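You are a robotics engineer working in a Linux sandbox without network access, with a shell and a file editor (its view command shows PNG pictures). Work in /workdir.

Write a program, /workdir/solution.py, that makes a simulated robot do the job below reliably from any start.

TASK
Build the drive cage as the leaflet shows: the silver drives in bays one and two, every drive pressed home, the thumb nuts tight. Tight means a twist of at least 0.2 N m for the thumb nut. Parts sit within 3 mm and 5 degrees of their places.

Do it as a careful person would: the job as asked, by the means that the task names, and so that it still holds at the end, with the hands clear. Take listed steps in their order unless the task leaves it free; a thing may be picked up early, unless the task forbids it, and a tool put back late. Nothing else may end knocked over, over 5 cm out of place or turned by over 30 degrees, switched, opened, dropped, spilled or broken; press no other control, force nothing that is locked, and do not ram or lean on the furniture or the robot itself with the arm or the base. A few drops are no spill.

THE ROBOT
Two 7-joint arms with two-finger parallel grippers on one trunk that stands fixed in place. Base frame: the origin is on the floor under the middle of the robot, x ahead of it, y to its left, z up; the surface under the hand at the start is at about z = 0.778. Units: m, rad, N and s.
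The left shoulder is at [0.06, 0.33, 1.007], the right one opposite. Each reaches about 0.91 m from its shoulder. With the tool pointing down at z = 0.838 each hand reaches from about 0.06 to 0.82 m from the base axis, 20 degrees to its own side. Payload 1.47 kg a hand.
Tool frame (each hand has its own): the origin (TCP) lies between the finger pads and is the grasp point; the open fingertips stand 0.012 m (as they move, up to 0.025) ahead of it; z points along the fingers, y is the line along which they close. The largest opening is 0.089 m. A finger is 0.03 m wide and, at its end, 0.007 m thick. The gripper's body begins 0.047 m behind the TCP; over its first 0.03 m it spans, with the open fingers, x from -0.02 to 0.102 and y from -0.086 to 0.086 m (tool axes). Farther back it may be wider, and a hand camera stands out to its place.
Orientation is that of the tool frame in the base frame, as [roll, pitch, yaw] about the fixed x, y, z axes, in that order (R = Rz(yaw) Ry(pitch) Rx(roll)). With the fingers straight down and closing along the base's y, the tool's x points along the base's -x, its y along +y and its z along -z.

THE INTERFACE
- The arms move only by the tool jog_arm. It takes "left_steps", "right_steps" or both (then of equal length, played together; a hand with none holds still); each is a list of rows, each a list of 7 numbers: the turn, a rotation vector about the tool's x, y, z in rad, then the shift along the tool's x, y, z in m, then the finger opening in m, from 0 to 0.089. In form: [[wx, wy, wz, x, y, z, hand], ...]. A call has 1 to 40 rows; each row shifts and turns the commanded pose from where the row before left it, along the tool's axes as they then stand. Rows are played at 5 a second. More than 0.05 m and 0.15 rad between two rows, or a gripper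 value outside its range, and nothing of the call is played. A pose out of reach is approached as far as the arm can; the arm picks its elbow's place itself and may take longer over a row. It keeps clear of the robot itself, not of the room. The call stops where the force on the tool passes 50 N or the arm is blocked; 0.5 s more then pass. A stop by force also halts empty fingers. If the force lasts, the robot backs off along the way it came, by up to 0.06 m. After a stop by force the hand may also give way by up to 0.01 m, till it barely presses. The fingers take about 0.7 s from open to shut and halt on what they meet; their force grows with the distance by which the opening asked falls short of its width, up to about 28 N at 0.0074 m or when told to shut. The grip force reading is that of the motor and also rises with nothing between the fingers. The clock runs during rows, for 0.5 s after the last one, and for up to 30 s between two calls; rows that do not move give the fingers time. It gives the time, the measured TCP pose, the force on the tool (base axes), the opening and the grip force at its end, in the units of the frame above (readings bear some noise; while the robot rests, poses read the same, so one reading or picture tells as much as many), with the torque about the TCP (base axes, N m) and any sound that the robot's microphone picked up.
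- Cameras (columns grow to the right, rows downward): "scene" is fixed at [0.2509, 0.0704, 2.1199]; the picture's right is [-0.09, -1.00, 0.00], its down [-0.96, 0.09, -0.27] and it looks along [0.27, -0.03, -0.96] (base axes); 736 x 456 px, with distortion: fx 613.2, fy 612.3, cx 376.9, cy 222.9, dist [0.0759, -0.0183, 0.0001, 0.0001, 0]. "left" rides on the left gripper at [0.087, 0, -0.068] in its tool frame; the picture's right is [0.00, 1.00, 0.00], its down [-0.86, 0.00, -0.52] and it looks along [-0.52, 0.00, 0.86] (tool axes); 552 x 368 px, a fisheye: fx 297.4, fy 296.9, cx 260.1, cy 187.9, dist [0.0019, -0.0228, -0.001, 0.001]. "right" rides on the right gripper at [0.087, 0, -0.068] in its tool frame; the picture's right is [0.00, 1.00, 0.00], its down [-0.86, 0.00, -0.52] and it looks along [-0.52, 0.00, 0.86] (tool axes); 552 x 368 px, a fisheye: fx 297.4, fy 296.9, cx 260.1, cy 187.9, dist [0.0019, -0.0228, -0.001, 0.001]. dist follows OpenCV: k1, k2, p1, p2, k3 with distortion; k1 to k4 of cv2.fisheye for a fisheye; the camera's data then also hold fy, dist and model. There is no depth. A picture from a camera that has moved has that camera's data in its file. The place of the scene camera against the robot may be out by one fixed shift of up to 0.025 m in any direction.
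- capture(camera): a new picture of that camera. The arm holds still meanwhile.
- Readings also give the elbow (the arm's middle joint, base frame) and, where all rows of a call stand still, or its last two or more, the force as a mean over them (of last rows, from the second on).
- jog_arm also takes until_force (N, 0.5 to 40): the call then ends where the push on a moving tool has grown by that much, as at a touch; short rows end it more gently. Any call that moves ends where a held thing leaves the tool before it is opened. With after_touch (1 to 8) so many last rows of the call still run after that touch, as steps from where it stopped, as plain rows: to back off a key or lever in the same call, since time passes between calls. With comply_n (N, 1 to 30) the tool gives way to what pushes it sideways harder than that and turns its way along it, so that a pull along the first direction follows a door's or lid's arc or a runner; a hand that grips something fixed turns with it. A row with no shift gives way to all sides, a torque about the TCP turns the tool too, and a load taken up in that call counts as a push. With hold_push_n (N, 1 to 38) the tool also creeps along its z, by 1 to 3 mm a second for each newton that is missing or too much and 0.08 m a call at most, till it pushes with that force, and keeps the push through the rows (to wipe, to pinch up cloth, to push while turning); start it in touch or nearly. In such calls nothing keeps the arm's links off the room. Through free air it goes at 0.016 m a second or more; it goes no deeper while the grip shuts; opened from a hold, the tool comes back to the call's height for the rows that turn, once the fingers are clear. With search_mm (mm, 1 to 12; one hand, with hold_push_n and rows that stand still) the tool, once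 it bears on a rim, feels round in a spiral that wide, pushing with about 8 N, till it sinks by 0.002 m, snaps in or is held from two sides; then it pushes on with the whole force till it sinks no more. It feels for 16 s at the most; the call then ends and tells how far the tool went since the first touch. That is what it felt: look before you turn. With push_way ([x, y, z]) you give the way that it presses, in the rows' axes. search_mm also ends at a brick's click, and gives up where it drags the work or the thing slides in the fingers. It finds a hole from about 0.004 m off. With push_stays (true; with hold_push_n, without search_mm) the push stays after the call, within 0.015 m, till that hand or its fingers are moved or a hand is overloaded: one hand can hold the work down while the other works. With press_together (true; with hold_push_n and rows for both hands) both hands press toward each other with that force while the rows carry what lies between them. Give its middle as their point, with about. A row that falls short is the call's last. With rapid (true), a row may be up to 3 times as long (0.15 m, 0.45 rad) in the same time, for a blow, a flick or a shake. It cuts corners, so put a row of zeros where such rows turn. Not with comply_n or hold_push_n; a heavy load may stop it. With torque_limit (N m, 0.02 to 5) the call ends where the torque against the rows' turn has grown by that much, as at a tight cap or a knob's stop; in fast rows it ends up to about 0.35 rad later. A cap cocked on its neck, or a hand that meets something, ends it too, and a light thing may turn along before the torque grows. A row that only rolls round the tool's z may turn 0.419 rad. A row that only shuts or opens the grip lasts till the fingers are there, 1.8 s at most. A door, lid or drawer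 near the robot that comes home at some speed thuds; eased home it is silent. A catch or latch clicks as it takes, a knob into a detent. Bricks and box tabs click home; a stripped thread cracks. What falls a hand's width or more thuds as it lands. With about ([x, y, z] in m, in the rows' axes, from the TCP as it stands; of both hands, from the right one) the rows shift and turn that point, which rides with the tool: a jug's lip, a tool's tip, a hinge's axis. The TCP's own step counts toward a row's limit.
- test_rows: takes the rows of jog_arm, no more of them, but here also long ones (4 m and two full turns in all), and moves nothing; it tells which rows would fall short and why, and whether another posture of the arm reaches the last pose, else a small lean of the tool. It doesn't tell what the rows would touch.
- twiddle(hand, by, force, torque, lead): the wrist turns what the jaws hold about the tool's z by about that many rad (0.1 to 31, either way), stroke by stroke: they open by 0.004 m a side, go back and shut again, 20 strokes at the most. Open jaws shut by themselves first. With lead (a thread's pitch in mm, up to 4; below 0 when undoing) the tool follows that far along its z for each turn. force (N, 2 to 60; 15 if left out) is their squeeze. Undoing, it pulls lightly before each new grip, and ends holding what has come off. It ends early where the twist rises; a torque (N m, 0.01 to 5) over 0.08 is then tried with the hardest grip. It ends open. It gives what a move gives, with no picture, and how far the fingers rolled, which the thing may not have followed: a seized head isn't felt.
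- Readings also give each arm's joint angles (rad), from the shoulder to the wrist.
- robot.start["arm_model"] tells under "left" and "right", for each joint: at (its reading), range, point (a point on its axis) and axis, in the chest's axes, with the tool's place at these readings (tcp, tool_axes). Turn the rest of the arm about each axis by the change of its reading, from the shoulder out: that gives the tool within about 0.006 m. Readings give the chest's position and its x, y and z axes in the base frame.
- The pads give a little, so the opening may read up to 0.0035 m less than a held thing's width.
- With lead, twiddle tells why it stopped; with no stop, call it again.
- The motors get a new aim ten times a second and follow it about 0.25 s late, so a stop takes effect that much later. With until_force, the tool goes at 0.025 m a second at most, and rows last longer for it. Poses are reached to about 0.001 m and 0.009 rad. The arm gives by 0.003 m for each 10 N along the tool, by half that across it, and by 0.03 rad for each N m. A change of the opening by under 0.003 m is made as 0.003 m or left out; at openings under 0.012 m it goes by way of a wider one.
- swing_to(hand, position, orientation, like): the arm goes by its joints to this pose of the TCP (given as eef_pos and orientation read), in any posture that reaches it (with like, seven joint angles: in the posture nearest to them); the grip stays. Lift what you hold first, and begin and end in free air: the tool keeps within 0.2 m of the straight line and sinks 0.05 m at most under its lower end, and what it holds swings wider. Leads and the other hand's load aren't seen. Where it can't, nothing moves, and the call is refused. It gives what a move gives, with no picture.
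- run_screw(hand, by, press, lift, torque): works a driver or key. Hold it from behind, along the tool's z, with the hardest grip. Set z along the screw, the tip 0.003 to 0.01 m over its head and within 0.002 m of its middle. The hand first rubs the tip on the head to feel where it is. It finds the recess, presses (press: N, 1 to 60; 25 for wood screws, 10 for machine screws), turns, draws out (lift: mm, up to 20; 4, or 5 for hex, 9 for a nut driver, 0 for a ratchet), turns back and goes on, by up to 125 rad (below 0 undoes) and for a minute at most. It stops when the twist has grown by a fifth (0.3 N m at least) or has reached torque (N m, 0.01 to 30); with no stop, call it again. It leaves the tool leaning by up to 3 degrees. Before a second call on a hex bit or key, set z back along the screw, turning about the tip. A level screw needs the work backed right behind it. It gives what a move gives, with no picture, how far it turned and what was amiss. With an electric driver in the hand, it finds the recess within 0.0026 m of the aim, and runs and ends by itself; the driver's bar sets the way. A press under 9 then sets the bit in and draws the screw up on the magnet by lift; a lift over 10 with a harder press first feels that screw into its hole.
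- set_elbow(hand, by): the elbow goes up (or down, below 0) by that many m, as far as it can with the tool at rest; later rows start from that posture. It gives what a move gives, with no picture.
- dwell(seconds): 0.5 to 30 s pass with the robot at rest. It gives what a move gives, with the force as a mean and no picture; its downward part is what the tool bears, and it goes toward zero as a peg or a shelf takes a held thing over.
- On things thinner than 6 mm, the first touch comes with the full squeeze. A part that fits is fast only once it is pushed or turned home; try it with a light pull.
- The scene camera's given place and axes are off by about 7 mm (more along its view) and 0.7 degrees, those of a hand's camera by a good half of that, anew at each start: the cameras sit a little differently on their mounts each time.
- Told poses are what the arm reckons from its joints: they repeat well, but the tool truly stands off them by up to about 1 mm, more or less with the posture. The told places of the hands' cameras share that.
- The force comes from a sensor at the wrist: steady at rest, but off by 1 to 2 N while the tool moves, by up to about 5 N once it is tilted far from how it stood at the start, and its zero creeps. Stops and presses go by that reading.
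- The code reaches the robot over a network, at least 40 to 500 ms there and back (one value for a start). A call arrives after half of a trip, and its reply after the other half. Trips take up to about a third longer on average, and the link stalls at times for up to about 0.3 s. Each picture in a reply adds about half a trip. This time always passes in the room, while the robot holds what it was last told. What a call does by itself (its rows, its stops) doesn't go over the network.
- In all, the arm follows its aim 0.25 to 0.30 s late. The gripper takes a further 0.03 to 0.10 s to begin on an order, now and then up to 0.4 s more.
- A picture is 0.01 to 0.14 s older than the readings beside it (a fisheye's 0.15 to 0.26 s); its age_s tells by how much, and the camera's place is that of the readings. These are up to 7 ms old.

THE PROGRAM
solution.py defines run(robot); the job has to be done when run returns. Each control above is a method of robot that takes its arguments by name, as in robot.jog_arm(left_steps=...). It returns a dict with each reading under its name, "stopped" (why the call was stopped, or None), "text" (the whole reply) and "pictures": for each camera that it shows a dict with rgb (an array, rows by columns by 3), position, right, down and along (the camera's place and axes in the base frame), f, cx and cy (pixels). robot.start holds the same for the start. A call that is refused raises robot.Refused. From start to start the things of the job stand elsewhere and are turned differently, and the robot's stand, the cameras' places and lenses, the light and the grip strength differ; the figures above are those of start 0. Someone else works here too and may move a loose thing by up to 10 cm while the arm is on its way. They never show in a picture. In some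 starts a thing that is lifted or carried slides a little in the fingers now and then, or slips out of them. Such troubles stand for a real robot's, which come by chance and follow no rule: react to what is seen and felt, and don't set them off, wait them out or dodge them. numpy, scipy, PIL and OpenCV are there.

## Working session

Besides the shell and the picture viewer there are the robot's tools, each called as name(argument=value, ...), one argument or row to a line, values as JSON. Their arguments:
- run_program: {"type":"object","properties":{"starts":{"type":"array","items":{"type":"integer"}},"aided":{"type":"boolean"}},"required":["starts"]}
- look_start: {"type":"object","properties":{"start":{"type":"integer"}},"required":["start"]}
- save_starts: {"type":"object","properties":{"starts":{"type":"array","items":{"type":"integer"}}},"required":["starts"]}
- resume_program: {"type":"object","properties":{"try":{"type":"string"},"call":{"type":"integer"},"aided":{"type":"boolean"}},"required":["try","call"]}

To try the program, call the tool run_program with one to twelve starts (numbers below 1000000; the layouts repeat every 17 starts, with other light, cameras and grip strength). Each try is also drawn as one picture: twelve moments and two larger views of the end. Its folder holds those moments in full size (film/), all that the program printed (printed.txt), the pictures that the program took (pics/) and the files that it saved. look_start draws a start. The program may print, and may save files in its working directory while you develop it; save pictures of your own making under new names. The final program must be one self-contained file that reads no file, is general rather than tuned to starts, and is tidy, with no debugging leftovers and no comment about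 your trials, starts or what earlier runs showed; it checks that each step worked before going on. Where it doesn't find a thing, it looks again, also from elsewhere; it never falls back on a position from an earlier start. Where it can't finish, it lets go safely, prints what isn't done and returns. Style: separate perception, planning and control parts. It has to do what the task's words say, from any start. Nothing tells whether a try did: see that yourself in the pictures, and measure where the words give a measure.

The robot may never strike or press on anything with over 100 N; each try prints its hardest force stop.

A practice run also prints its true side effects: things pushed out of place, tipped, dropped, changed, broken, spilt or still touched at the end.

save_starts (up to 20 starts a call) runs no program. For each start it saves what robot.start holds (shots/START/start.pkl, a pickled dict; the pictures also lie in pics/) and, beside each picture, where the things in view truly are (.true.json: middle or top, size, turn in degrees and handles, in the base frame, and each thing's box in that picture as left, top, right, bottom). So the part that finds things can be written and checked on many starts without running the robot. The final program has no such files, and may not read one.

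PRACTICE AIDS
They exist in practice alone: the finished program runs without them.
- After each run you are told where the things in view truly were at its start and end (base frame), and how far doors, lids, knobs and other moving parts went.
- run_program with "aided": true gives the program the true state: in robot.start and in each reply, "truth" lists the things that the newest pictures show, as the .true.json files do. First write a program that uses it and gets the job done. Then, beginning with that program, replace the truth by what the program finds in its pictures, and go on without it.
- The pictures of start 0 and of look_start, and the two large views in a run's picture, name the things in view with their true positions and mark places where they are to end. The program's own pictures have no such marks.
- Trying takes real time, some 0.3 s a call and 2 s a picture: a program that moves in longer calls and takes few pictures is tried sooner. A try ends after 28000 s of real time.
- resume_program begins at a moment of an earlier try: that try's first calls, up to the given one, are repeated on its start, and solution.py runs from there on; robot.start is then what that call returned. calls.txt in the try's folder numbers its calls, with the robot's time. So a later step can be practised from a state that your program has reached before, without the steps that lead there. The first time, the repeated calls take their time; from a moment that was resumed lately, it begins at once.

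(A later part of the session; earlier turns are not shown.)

```bash
cd /workdir && cat src/20_perception.py; cat dev/ev.sh dev/ev2.sh dev/drop.py dev/h.py dev/off.py dev/loc.py
```

```text
# ----------------------------------------------------------------------------
# Perception: fitting the models' edges to pictures of the hand cameras
# ----------------------------------------------------------------------------

FIXED = np.zeros(6)
FLAT = np.array([10, 10, 0, 0, 0, 0.2])
FREE = np.array([10, 10, 10, 0.2, 0.2, 0.2])
ARM_ERROR = np.array([0.3, 0.3, 0.3, 0.001, 0.001, 0.001])
MOUNT_ERROR = np.array([4, 4, 4, 0.008, 0.008, 0.008])


class Thing:
    """A shape at a pose: in the base frame, or in the tool frame of the hand that holds it."""

    def __init__(self, name, shape, pose, holder=None):
        self.name, self.shape, self.pose, self.holder = name, shape, pose, holder

    def at(self, pose):
        return Thing(self.name, self.shape, pose, self.holder)

    def hull(self):
        return self.shape.hull.moved(self.pose)

    def pose_in(self, view):
        return self.pose if self.holder is None else view.tools[self.holder] @ self.pose


def picture_pose(picture):
    axes = np.array([picture["right"], picture["down"], picture["along"]]).T
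    position = np.array(picture["position"]) * 1000 - TABLE_HEIGHT * Z
    return make_pose(Rotation.from_matrix(axes).as_matrix(), position)


class Camera:
    """A fisheye camera on a hand. Its pose is the mount in the tool frame: as told, till it is calibrated."""

    def __init__(self, side, picture, tool):
        self.side = side
        self.focal = np.array([picture["f"], picture["fy"]])
        self.centre = np.array([picture["cx"], picture["cy"]])
        self.distortion = np.r_[1, picture["dist"]][::-1]
        self.size = np.array(picture["rgb"].shape[1::-1])
        self.pose = inverse(tool) @ picture_pose(picture)
        pixels = np.stack(np.meshgrid(*(np.arange(n) for n in self.size)), -1)
        offsets = (pixels - self.centre) / self.focal
        angles = np.linspace(0, 1.3, 200)
        angle = np.interp(np.linalg.norm(offsets, axis=2), self.bent(angles), angles)[..., None]
        rays = np.concatenate([unit(offsets) * np.sin(angle), np.cos(angle)], axis=2)
        self.coarse_rays = rays[2::4, 2::4]
        self.pixel_axes = [unit(np.gradient(rays, axis=axis)).astype(np.float32) for axis in (1, 0)]

    def bent(self, angle):
        return angle * np.polyval(self.distortion, angle * angle)

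    def project(self, points):
        radius = np.hypot(points[..., 0], points[..., 1]) + 1e-9
        scale = self.bent(np.minimum(np.arctan2(radius, points[..., 2]), 1.3)) / radius
        return points[..., :2] * scale[..., None] * self.focal + self.centre

    def shows(self, pixels, border=4):
        column, row = np.moveaxis(pixels, -1, 0)
        width, height = self.size - 1 - border
        inside = (column >= border) & (row >= border) & (column <= width) & (row <= height)
        return inside & ((column - self.centre[0]) ** 2 + (row - self.centre[1]) ** 2 < self.focal[0] ** 2)


def sample(image, pixels):
    rows = np.asarray(pixels, np.float32).reshape(len(pixels), -1, 2)
    values = cv2.remap(image, rows, None, cv2.INTER_LINEAR, borderMode=cv2.BORDER_REPLICATE)
    return values.reshape(np.shape(pixels)[:-1] + image.shape[2:])


def pairs_of(first, second):
    """The six distinct products of a symmetric form in two vectors."""
    i, j = [0, 1, 2, 0, 0, 1], [0, 1, 2, 1, 2, 2]
    return first[..., i] * second[..., j]


class View:
    """A picture with where the hands were. Its pose is that of the hand that took it."""

    def __init__(self, camera, picture, tools, hands):
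        self.camera, self.hands = camera, hands
        self.pose, self.other_tools = tools[camera.side], dict(tools)
        self.image = cv2.GaussianBlur((picture["rgb"].astype(np.float32) / 255) ** 0.75, (0, 0), 0.7)
        across, down = (cv2.Sobel(self.image, -1, dx, 1 - dx) / 8 for dx in (1, 0))
        self.tensor = np.stack([(across * across).sum(2), (across * down).sum(2), (down * down).sum(2)], 2)
        self.noise = 6 * np.median(self.tensor[..., 0] + self.tensor[..., 2]) + 2e-5

    @property
    def tools(self):
        return {**self.other_tools, self.camera.side: self.pose}

    @property
    def eye(self):
        return self.pose @ self.camera.pose

    def project(self, points):
        return self.camera.project(apply(inverse(self.eye), points))

    def screens(self, things):
        """The boxes that may hide something in this view."""
        return sum((thing.shape.boxes.moved(thing.pose_in(self)) for thing in things), self.hands).grown(1.0)

    def visible(self, thing, screens):
        pose, eye = thing.pose_in(self), self.eye[:3, 3]
        points, _, seen = thing.shape.outline(pose, eye)
        seen &= self.camera.shows(self.project(points))
        if not len(thing.shape.boxes.poses):
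            return seen
        screens = screens + thing.shape.boxes.moved(pose).grown(-0.3)
        seen[seen] = ~screens.hide(eye, points[seen] + 0.8 * unit(eye - points[seen]))
        return seen

    def clear_of_hands(self):
        rays = self.camera.coarse_rays
        hidden = self.hands.grown(2.0).hide(self.eye[:3, 3], apply(self.eye, 400 * rays))
        mask = (~hidden).reshape(rays.shape[:2]).astype(np.uint8)
        return cv2.resize(mask, tuple(self.camera.size.tolist()), interpolation=cv2.INTER_NEAREST) > 0

    def unexplained(self, known):
        """The pixels that lie on no edge of a known thing."""
        mask = np.ones(self.image.shape[:2], np.uint8)
        for _, thing, seen in sightings([self], known, ()):
            points, tangents, _ = thing.shape.outline(thing.pose_in(self), self.eye[:3, 3])
            ends = points[seen, None] + np.array([[-3], [3]]) * tangents[seen, None]
            cv2.polylines(mask, self.project(ends).round().astype(np.int32), False, 0, 3)
        return mask

    def edge_field(self, blur, known=()):
        """Per pixel, a quadratic form that tells how well a direction in space fits the edge there."""
        xx, xy, yy = np.moveaxis(self.tensor, 2, 0)
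        share = self.unexplained(known) / (cv2.dilate(xx + yy, np.ones((5, 5))) + self.noise)
        gain = np.hypot(1, blur / 0.8)
        cosine, sine = (gain * cv2.GaussianBlur(part * share, (0, 0), blur)[..., None] for part in (xx - yy, 2 * xy))
        limit = np.maximum(1, np.hypot(cosine, sine))
        right, down = (axes @ self.eye[:3, :3].T.astype(np.float32) for axes in self.camera.pixel_axes)
        form = (cosine * (pairs_of(down, down) - pairs_of(right, right))
                - sine * (pairs_of(right, down) + pairs_of(down, right)))
        return (form / limit * np.float32([1, 1, 1, 2, 2, 2])).astype(np.float32)

    def match(self, points, tangents, reach):
        """Looks for the edge nearest to each sample, within so many pixels.

        Gives its offset in pixels, its strength from 0 to 1, and how the sample's own
        offset grows with a shift in space.
        """
        sideways = unit(np.cross(points - self.eye[:3, 3], tangents))
        pixel, ahead, beside = self.project(points + 0.1 * np.array([0 * points, tangents, sideways]))
        along = unit(ahead - pixel)
        normal = along[:, ::-1] * [1, -1]
        steps = np.arange(-np.ceil(2 * reach) - 1, np.ceil(2 * reach) + 2) / 2
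        profile = pixel[:, None] + steps[:, None] * normal[:, None]
        tensor = sum(sample(self.tensor, profile + k * along[:, None]) for k in (-1.2, 0, 1.2)) / 3
        nx, ny = normal.T[..., None]
        energy = tensor[..., 0] * nx * nx + 2 * tensor[..., 1] * nx * ny + tensor[..., 2] * ny * ny
        clean = np.maximum(energy - 2 * (tensor[..., 0] + tensor[..., 2] - energy), 0)[:, 1:-1]
        size = np.sqrt(np.maximum(energy, 0))
        before, middle, after = size[:, :-2], size[:, 1:-1], size[:, 2:]
        strength = clean / (clean + self.noise) * ((middle >= before) & (middle > after))
        merit = strength * middle ** 0.3 * np.exp(-(steps[1:-1] / reach) ** 2)
        best = np.arange(len(points)), merit.argmax(1)
        fraction = (after - before)[best] / np.maximum(2 * (2 * middle - before - after)[best], 1e-9)
        offset = steps[1:-1][best[1]] + np.clip(fraction, -0.5, 0.5) / 2
        return offset, strength[best], sideways * ((beside - pixel) * normal).sum(1, keepdims=True) / 0.1


def sightings(views, things, others):
    """For each view and thing, the edge samples that nothing hides."""
    found = []
    for view, thing in itertools.product(views, things):
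        seen = view.visible(thing, view.screens(t for t in (*things, *others) if t is not thing))
        if seen.any():
            found.append((view, thing, seen))
    return found


def measure(view, thing, seen, reach):
    points, tangents, _ = thing.shape.outline(thing.pose_in(view), view.eye[:3, 3])
    return (points[seen], *view.match(points[seen], tangents[seen], reach))


def refine(views, freedoms, others=(), reaches=(5, 4, 3, 2, 2)):
    """Moves things, and views and cameras too if listed, till the edges agree with the pictures.

    freedoms gives for each how far it may be from its present pose, along and about its own axes.
    """
    things = [item for item in freedoms if isinstance(item, Thing)]
    columns = {item: 6 * index + np.arange(6) for index, item in enumerate(freedoms)}
    starts = {item: item.pose for item in freedoms}
    stiffness = 1 / np.maximum(np.concatenate(list(freedoms.values())), 1e-6) ** 2
    for index, reach in enumerate(reaches):
        if index % 3 == 0:
            seen_samples = sightings(views, things, others)
        matrix = np.diag(stiffness)
        vector = stiffness * np.concatenate([difference(item.pose, starts[item]) for item in freedoms])
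        for view, thing, seen in seen_samples:
            points, offset, strength, gradient = measure(view, thing, seen, reach)
            frames = [(thing, thing.pose_in(view), 1), (view.camera, view.eye, -1)]
            if thing.holder != view.camera.side:
                frames.append((view, view.pose, -1))
            frames = [frame for frame in frames if frame[0] in columns]
            slopes = []
            for _, pose, sign in frames:
                local = sign * gradient @ pose[:3, :3]
                slopes += [local, np.cross(apply(inverse(pose), points), local)]
            slopes = np.hstack(slopes)
            weights = strength / (1 + (offset / (0.3 * reach)) ** 2)
            used = np.concatenate([columns[frame[0]] for frame in frames])
            matrix[np.ix_(used, used)] += slopes.T * weights @ slopes
            vector[used] += slopes.T @ (weights * offset)
        change = np.linalg.solve(matrix, vector)
        for item in freedoms:
            item.pose = item.pose @ nudge(change[columns[item]])


def edge_scores(views, thing, others):
    """How well the pictures bear out each of a thing's visible edge samples, from 0 to 1."""
    scores = [np.zeros(0)]
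    for view, _, seen in sightings(views, [thing], others):
        _, offset, strength, _ = measure(view, thing, seen, 2)
        scores.append(strength * np.exp(-(offset / 1.2) ** 2))
    return np.concatenate(scores)


def support(views, thing, others=(), doubt=3):
    """The share of a thing's visible edges that the pictures bear out, with so many more counted as not seen."""
    scores = edge_scores(views, thing, others)
    #D thing.count=len(scores)
    return scores.sum() / (len(scores) + doubt)


class EdgeGrid:
    """The edges that several views agree on, gathered in cells over a part of the table."""

    def __init__(self, views, low, high, step=3.0, known=()):
        self.views, self.step, self.layers = views, step, {}
        self.cells = np.stack(np.meshgrid(*(np.arange(a, b, step) for a, b in zip(low, high)), indexing="ij"), -1)
        self.fields = []
        for view in views:
            pixels_per_mm = view.camera.focal[0] / np.clip(1.15 * view.eye[2, 3], 150, 400)
            self.fields.append((view.edge_field(0.55 * step * pixels_per_mm, known), view.clear_of_hands()))

    def layer(self, index):
        if index not in self.layers:
            points = np.insert(self.cells.reshape(-1, 2), 2, index * self.step, axis=1)
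            total, count = np.zeros((len(points), 6), np.float32), np.zeros((len(points), 1), np.float32)
            for view, (field, clear) in zip(self.views, self.fields):
                pixels = view.project(points)
                shown = np.flatnonzero(view.camera.shows(pixels))
                columns, rows = pixels[shown].round().astype(int).T
                free = clear[rows, columns]
                total[shown[free]] += field[rows[free], columns[free]]
                count[shown[free]] += 1
            self.layers[index] = np.ascontiguousarray((total / (count + 0.5)).T)
        return self.layers[index]

    def scores(self, shape, pose):
        """How well the shape fits in each cell, with the pose's rotation and height."""
        seen = 0
        for way in itertools.product((-150, 150), (-150, 150), (300,)):
            points, tangents, facing = shape.outline(pose, pose[:3, 3] + way)
            seen = seen + facing / 4
        used = np.flatnonzero(seen * (points[:, 2] > -1.5))
        used = used[np.linspace(0, len(used) - 1, min(len(used), 130)).astype(int)]
        cells = (points[used] / self.step).round().astype(int)
        forms = (pairs_of(tangents[used], tangents[used]) * seen[used, None]).astype(np.float32)
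        size, border = self.cells.shape[:2], np.abs(cells[:, :2]).max()
        total = np.zeros(np.add(size, 2 * border), np.float32)
        for (i, j, k), form in zip(cells, forms):
            total[border - i:, border - j:][:size[0], :size[1]] += (form @ self.layer(k)).reshape(size)
        return total[border:border + size[0], border:border + size[1]] / seen[used].sum()

    def candidates(self, shape, poses, peaks):
        """Places for the poses, the best fitting first and no two of them alike."""
        ranked, given = [], []
        for pose in poses:
            scores = self.scores(shape, pose)
            for _ in range(peaks):
                i, j = np.unravel_index(scores.argmax(), scores.shape)
                ranked.append((-scores[i, j], shift(*self.cells[i, j]) @ pose))
                scores[max(i - 3, 0):i + 4, max(j - 3, 0):j + 4] = -1
        for pose in by_cost(ranked):
            if not any(is_near(pose, other, 8, 13) for other in given):
                given.append(pose)
                yield pose


def best_fit(views, thing, poses, others, freedom=FLAT, doubt=3, allowed=lambda pose: True):
    """Refines the thing from each of the poses, and gives the best supported result with its support."""
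    results = []
    for pose in poses:
        trial = thing.at(pose)
        refine(views, {trial: freedom}, others, (6, 4, 3, 2))
        if (thing.holder or trial.hull().corners()[..., 2].min() > -4) and allowed(trial.pose):
            results.append((trial.pose, support(views, trial, others, doubt)))
    return max(results, key=lambda result: result[1], default=(thing.pose, 0.0))


def calibrate_on_fingers(views, opening):
    """Finds roughly where a camera sits on its hand, from the open fingers in its pictures."""
    camera = views[0].camera
    fingers = Thing("fingers", finger_shape(opening), np.eye(4), camera.side)
    points, tangents, _ = fingers.shape.outline(np.eye(4), camera.pose[:3, 3])
    shifts = np.array(list(itertools.product(np.arange(-18, 18.1, 1.5), repeat=3)))
    pixels = camera.project(apply(inverse(camera.pose), points - shifts[:, None]))
    columns, rows = np.moveaxis(np.clip(pixels.round(), 0, camera.size - 1).astype(int), 2, 0)
    scores = 0
    for view in views:
        turned = tangents @ view.pose[:3, :3].T
        scores = scores + (view.edge_field(2.0)[rows, columns] * pairs_of(turned, turned)).sum((1, 2))
    camera.pose = shift(*shifts[np.argmax(scores)]) @ camera.pose
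    refine(views, {fingers: FIXED, camera: MOUNT_ERROR * [1, 1, 1, 0.1, 0.1, 0.1]})
    return fingers
#!/bin/bash
# events of runs: dev/ev.sh 028 [starts]
p=$1; shift
for r in $( [ $# -gt 0 ] && for s in "$@"; do echo runs/${p}_start$s; done || ls -d runs/${p}_start*); do echo "== $r $(tail -1 $r/log.txt)"
grep -E "TEST DROP|TROUBLE|FOUND|HAND OVER|STOP|  search |  hint |True$|heard: [^s]" $r/log.txt | grep -v "enter .*True$" | sed -E 's/ yaw / y/g; s/ tilt / t/g; s/\.[0-9]\b//g; s/array//g; s/[ ]+/ /g; s/ [0-9]+s\]/]/; s/.(middle|truth).,//g' | uniq -f1 | cut -c1-170; done
#!/bin/bash
# dev/ev2.sh run start from to
awk -v a=$3 -v b=$4 '{n=substr($1,2)+0; if(n>=a&&n<=b) print}' runs/$1_start$2/log.txt | grep -vE "  move |straighten|no way|sync|  way " | sed -E 's/ yaw / y/g; s/ tilt / t/g; s/array//g; s/[ ]+/ /g; s/ [0-9]+s\]/]/; s/.(middle|truth).,//g; s/; the commanded.*//' | cut -c1-150
# test of the recovery: lets parts fall on purpose somewhere on their carry
_rng=np.random.default_rng(int.from_bytes(_os.urandom(4),'little')); DROPPED=set()
CHANCE={'floor':0.3,'backplane':0.2,'wall':0.3,'divider':0.08,'silver drive':0.25,'black drive':0.25,'cover':0.3,'nut':0.5}
_play=Arm.play
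def play(self,poses,opening=None,rest=0,**o):
    poses=list(poses)
    if self.held is not None and len(poses)>12 and not o and id(self.held) not in DROPPED:
        DROPPED.add(id(self.held))
        if _rng.random()<CHANCE[self.held.name]:
            k=int(_rng.integers(1,len(poses)-2)); log('TEST DROP',self.held.name,k,len(poses),fmt(poses[k]@self.held.pose))
            if k>36: _play(self,poses[:k-30]); poses=poses[k-30:]; k=30
            ps=[self.target,*poses[:k+3]]; ch=[difference(a,b) for a,b in zip(ps,ps[1:])]
            rows=[[*c[3:].tolist(),*(c[:3]/1000).tolist(),0.0 if i<k else (self.width+7)/1000] for i,c in enumerate(ch)]
            self.rig.call('jog_arm',**{self.side+'_steps':rows}); self.target=self.pose; self.opening=min(self.width,89)
            raise Lost(self.part_with(),'was let fall as a test')
    return _play(self,poses,opening,rest,**o)
Arm.play=play
import sys; sys.path.insert(0,'/workdir/dev')
from dry import *
def restore(run,n=None):
    """a dry builder in the state of a shot"""
    R=load(run); s=[x for x in R['shots'] if n is None or x['n']<=n][-1]
    V,sc,S=state(R,s['n']); B=builder(run,sc.things); B.scene=B.room.scene=B.planner.scene=B.handler.scene=B.fitter.scene=sc
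    for a in B.arms:
        a.pose=a.target=s['tools'][a.side]; a.joints=s['joints'][a.side]; a.width=a.opening=min(s['widths'][a.side],89); a.held=next((t for t in sc.things if t.holder==a.side),None)
    B.done=len(s['fitted']); B.shot=s
    return B
"""offline helpers: from off import * gives the program's names too"""
import os; os.environ["OPENBLAS_NUM_THREADS"]="1"; os.environ["OMP_NUM_THREADS"]="1"
import sys,json,glob,time,pickle; sys.path.insert(0,'/workdir/dev')
import build
_d=f'/tmp/mod{os.getpid()}'; os.makedirs(_d,exist_ok=True); open(_d+'/sol_mod.py','w').write(build.source(True)+'\nlog=print\nfmt=lambda p:f"({p[0,3]:.1f},{p[1,3]:.1f},{p[2,3]:.1f}) yaw {yaw_of(p):.1f} tilt {tilt_of(p):.1f}"'); sys.path.insert(0,_d)
from sol_mod import *
np.set_printoptions(precision=2,suppress=True,linewidth=200)
def pic(f):
    p=json.load(open(f[:-4]+'.json')); p['rgb']=cv2.imread(f)[:,:,::-1].copy(); return p
def start_of(n): return pickle.load(open(f'/workdir/shots/{n%17}/start.pkl','rb'))
def rtool(r,side): return make_pose(Rotation.from_euler('xyz',r[side+'_orientation']).as_matrix(),np.array(r[side+'_eef_pos'])*1000-778*Z)
def cams(n,run=None):
    s=start_of(n); return {k:Camera(k,pic(f'{run}/pics/000_{k}.png') if run else s['pictures'][k],rtool(s,k)) for k in ('left','right')}
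def view(C,f,w=None):
    k='left' if 'left' in f.split('/')[-1] else 'right'; v=View(C[k],pic(f),{},Boxes()); v.file=f; v.w=w
    if w is not None and 'hand_boxes' in globals(): v.hands=hand_boxes(w).moved(v.pose)
    return v
def overlay(v,things,others=(),scale=3,crop=None,g=1.0,reach=2,pad=12):
    im=cv2.resize(np.clip(v.image**g*255,0,255).astype(np.uint8)[:,:,::-1],None,fx=scale,fy=scale,interpolation=cv2.INTER_CUBIC).copy(); allp=[]
    for _,t,seen in sightings([v],things,others):
        P,off,st,_=measure(v,t,seen,reach); T=t.shape.outline(t.pose_in(v),v.eye[:3,3])[1][seen]
        a=v.project(P); d=unit(v.project(P+0.1*T)-a); allp.append(a)
        for ai,di,o,s in zip(a,d,off,st):
            q=s*np.exp(-(o/1.2)**2); c=(0,255,0) if q>0.5 else (0,255,255) if q>0.2 else (0,0,255)
            p0,p1=(((ai+k*di+0.5)*scale-0.5)*16 for k in (-0.9,0.9)); cv2.line(im,tuple(p0.astype(int)),tuple(p1.astype(int)),c,1,cv2.LINE_AA,4)
    if crop is None and allp:
        a=np.concatenate(allp); crop=[*np.maximum(a.min(0)-pad,0),*(a.max(0)+pad)]
    if crop is not None and crop!='all':
        x0,y0,x1,y1=(int(c*scale) for c in crop); im=im[y0:y1,x0:x1]
    return im
def sheet(ims,out='/tmp/a.png',width=1400):
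    rows=[[]]
    for i in ims:
        i=cv2.copyMakeBorder(i[:,:width-3],0,3,0,3,0)
        if sum(j.shape[1] for j in rows[-1])+i.shape[1]>width: rows.append([])
        rows[-1].append(i)
    R=[]
    for r in rows:
        H=max(i.shape[0] for i in r); R.append(np.hstack([cv2.copyMakeBorder(i,0,H-i.shape[0],0,0,0) for i in r]))
    W=max(r.shape[1] for r in R); cv2.imwrite(out,np.vstack([cv2.copyMakeBorder(r,0,0,0,W-r.shape[1],0) for r in R]))
def fmt(p): return f'({p[0,3]:.1f},{p[1,3]:.1f},{p[2,3]:.1f}) yaw {yaw_of(p):.1f} tilt {tilt_of(p):.1f}'
def truths(n): return json.load(open(f'/workdir/shots/{n%17}/pics/000_scene.true.json'))['things']
def ortho(v,pose,ax,val,ur,vr,s=5,g=1,grid=10):
    u=np.arange(ur[0]*s,ur[1]*s+1)/s; w=np.arange(vr[1]*s,vr[0]*s-1,-1)/s
    U,V=np.meshgrid(u,w); W=np.full_like(U,val)
    vs=v if isinstance(v,list) else [v]
    P=apply(pose,np.stack({'z':(U,V,W),'y':(U,W,V),'x':(W,U,V)}[ax],-1))
    im=np.mean([cv2.remap(x.image[:,:,::-1].copy(),x.project(P).astype(np.float32),None,cv2.INTER_CUBIC) for x in vs],0)
    im=np.clip(im,0,1)**g; lo,hi=np.percentile(im,[0.5,99.5]); im=np.clip((im-lo)/(hi-lo)*255,0,255).astype(np.uint8).copy()
    for a in range(int(np.ceil(ur[0]/grid))*grid,int(ur[1])+1,grid):
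        cv2.putText(im,str(a),(int((a-ur[0])*s)-8,10),0,0.35,(0,255,255),1)
        for b in range(int(np.ceil(vr[0]/grid))*grid,int(vr[1])+1,grid):
            cv2.drawMarker(im,(int((a-ur[0])*s),int((vr[1]-b)*s)),(0,0,255),cv2.MARKER_CROSS,5,1)
    for b in range(int(np.ceil(vr[0]/grid))*grid,int(vr[1])+1,grid): cv2.putText(im,str(b),(0,int((vr[1]-b)*s)+4),0,0.35,(0,255,255),1)
    return im
TOLD=make_pose(Rotation.from_matrix(np.array([[0,1,0],[-0.856,0,-0.517],[-0.517,0,0.856]]).T).as_matrix(),(86.8,0,-67.6))@nudge([-0.43,0.1,0.11,0.00022,0.00174,0.00015])
def cams(n,run=None):
    s=start_of(n); return {k:Camera(k,p,picture_pose(p)@inverse(TOLD)) for k in ('left','right') for p in [pic(f'{run}/pics/000_{k}.png') if run else s['pictures'][k]]}
def mount_err(c): return difference(c.told_mount,c.pose)*[1,1,1,1e3,1e3,1e3]
def audit(pairs,others=(),reach=3,fold=None,minn=25):
    """pairs: (views, thing). per straight edge (folded by symmetry): the shift in mm that fits best"""
    G={}
    for views,th in pairs:
        S=th.shape.samples
        for v,_,seen in sightings(views,[th],[o for o in others if o is not th]):
            P,off,st,g=measure(v,th,seen,reach); g=g@th.pose_in(v)[:3,:3]
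            for s,o,w,gi in zip(S[seen],off,st,g):
                a=np.abs(s[3:6]).argmax()
                if abs(s[3+a])<0.999: continue
                p=s[:3].copy(); gi=gi.copy(); p[a]=0
                for k in (fold or ()):
                    if p[k]<0: p[k]*=-1; gi[k]*=-1
                if s[12]: G.setdefault(('post',abs(s[12])),[]).append((o,w,np.array([np.linalg.norm(gi)*-np.sign(s[12])*np.sign(gi@np.cross(s[:3]-apply(inverse(th.pose_in(v)),v.eye[:3,3]),s[3:6])*(1 if not fold else 0) or 1),0,0]))); continue
                G.setdefault(('xyz'[a],*np.round(p,1)),[]).append((o,w,gi))
    for k,L in sorted(G.items(),key=str):
        if len(L)<minn or k[0]=='post': continue
        o,w,g=(np.array(x) for x in zip(*L)); x=np.zeros(3)
        for sc in (2,1,0.7,0.7):
            ww=w/(1+((o-g@x)/sc)**2); H=g.T*ww@g+np.eye(3)*3; x=np.linalg.solve(H,g.T@(ww*o))
        print('  ',k[0],np.array(k[1:]),'n',len(L),'str %.2f in %.2f'%(w.mean(),(w*np.exp(-((o-g@x)/1.2)**2)).mean()),'shift',np.round(x,1)+0,'sd',np.round(np.sqrt(np.diag(np.linalg.inv(H)))*(np.array(list('xyz'))!=k[0]),1))
def load2():
    D=pickle.load(open('/workdir/dev/fit2.pkl','rb')); C=cams(2); V={}
    for k in C: C[k].pose=D['C'][k]
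    for k,(f,p) in D['V'].items(): V[k]=view(C,f,89); V[k].pose=p
    sh=dict(floor=floor_shape,bp=backplane_shape,w=wall_shape,cover=cover_shape,div=divider_shape,dr=drive_shape,rw=lambda:rack_shape(166,88,24),rdiv=lambda:rack_shape(212,94,24),rdr=lambda:rack_shape(226,92,29))
    return C,V,{n:Thing(n,sh[n.rstrip('0123456789')](),p) for n,p in D['T'].items()}
def survey_views(run,n,w=None):
    C=cams(n,run); fs=[f for f in sorted(glob.glob(run+'/pics/*_[lr]*.png')) if '/000_' not in f]
    return C,[view(C,f,w) for f in fs]
def load(run):
    R=pickle.load(open(run+'/rec.pkl','rb')); fs=[f for f in sorted(glob.glob(run+'/pics/*_[lr]*.png'),key=lambda f:int(f.split('/')[-1].split('_')[0])) if '/000_' not in f]
    for s,f in zip(R['shots'],fs): s['file']=f
    return R
def shot_view(C,s):
    k=s['side']; p=pic(s['file'])
    if k not in C: C[k]=Camera(k,p,s['tools'][k]); C[k].told_mount=C[k].pose
    v=View(C[k],p,s['tools'],sum((hand_boxes(s['widths'][j]).moved(s['tools'][j]) for j in s['tools']),Boxes())); v.file=s['file']; v.n=s['n']; return v
def true_pose(t): return shift(t['centre'][0]*1e3,t['centre'][1]*1e3,(t['centre'][2]-t['size'][2]/2)*1e3-778)@turn(Z,t['yaw'])
def saved_things(run):
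    P,T,C=pickle.load(open(run+'/fit.pkl','rb'))
    return [Thing(n,shape_of(n),p) for n,p in T]+[Thing('stand',stand_shape(),at_height(p,0)) for n,p in T if n=='backplane']
def shape_of(n): return stand_shape() if n=='stand' else empty_rack(n) if n in RACKS else leaflet_shape() if n=='leaflet' else KINDS[n].shape
def state(R,*ns):
    """views at these call numbers and the scene as believed before the first"""
    S=[s for s in R['shots'] if s['n'] in ns]; C={}; V=[shot_view(C,s) for s in S]
    for k in C: C[k].pose=S[0]['mounts'][k]
    sc=Scene([Thing(n,shape_of(n),p,h) for n,p,h in S[0]['things']])
    for n,seat in S[0]['fitted']: sc.cage.shape=sc.cage.shape.joined(shape_of(n),seat)
    return V,sc,S
def held_of(sc): return next(t for t in sc.things if t.holder)
def truth_of(S,name): return [(np.array(t['centre'])*1e3-778*Z,t['yaw'],t['tilt']) for s in S[:1] for t in s['truth'] or [] if name in t['name']]
"""replays recorded locates: loc.py name|all run-glob"""
import sys; sys.path.insert(0,'/workdir/dev')
from off import *
import sol_mod as M
def one(job):
    run,k=job; R=load(run); c=R['locates'][k]
    V,sc,S=state(R,*c['ns']); th=sc.things[c['index']]; first=[s for s in R['shots'] if s['things']][0]['things']
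    if sys.argv[1] not in ('all',th.name) and not (sys.argv[1]=='other' and th.name!='nut'): return
    sc.fitted=S[0]['fitted']
    sc.origins={(th if n==th.name and n=='floor' else Thing(n,shape_of(n),p)):p for n,p,_ in first}
    m0=apply(th.pose,th.shape.middle()); area=c.get('area') or (TABLE_AREA if V[0].pose[2,3]>230 and abs(abs(V[0].pose[1,3])-320)<60 and len(V)>13 and max(abs(v.pose[1,3]) for v in V[:8])>340 and run[5:8]=='039' and 0 else (m0[:2]-200,m0[:2]+200))
    L=[]; M.log=lambda *a:L.append(a); t=time.time(); ok=sc.locate(V,th,c['hints'] if not isinstance(c['hints'],list) else None,area)
    key={'silver drive':'flash','black drive':'disk'}.get(th.name,th.name); m=apply(th.pose,th.shape.middle())
    T=[(np.array(t['centre'])*1e3-778*Z,t['yaw'],t['tilt']) for s in S for t in s['truth'] or [] if key in t['name']]; T=min(T,key=lambda t:np.linalg.norm(t[0]-m),default=None)
    return ' '.join(map(str,(run[5:].replace('start',''),c['ns'][-1],th.name,len(V),'%.2f'%ok,'|',*[a[-1] for a in L if a[0] in('  hint','  search')],m0[:2].round(),m.round(),'y%.0f t%.0f'%(yaw_of(th.pose),tilt_of(th.pose)),T and ((T[0]-m).round(),T[1],T[2]),'%.0fs'%(time.time()-t))))
jobs=[]
for run in sorted(sum((glob.glob('runs/'+g) for g in sys.argv[2:]),[])):
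    if not os.path.exists(run+'/rec.pkl'): continue
    for k,c in enumerate(pickle.load(open(run+'/rec.pkl','rb')).get('locates',[])):
        if not (len(c['ns'])<4 or c['ns'][0]<40 or len(c['ns'])>15 or c['ns'][-1]-c['ns'][0]>90): jobs.append((run,k))
with multiprocessing.Pool(os.cpu_count()) as P:
    for r in P.imap(one,jobs):
        if r: print(r,flush=True)
```

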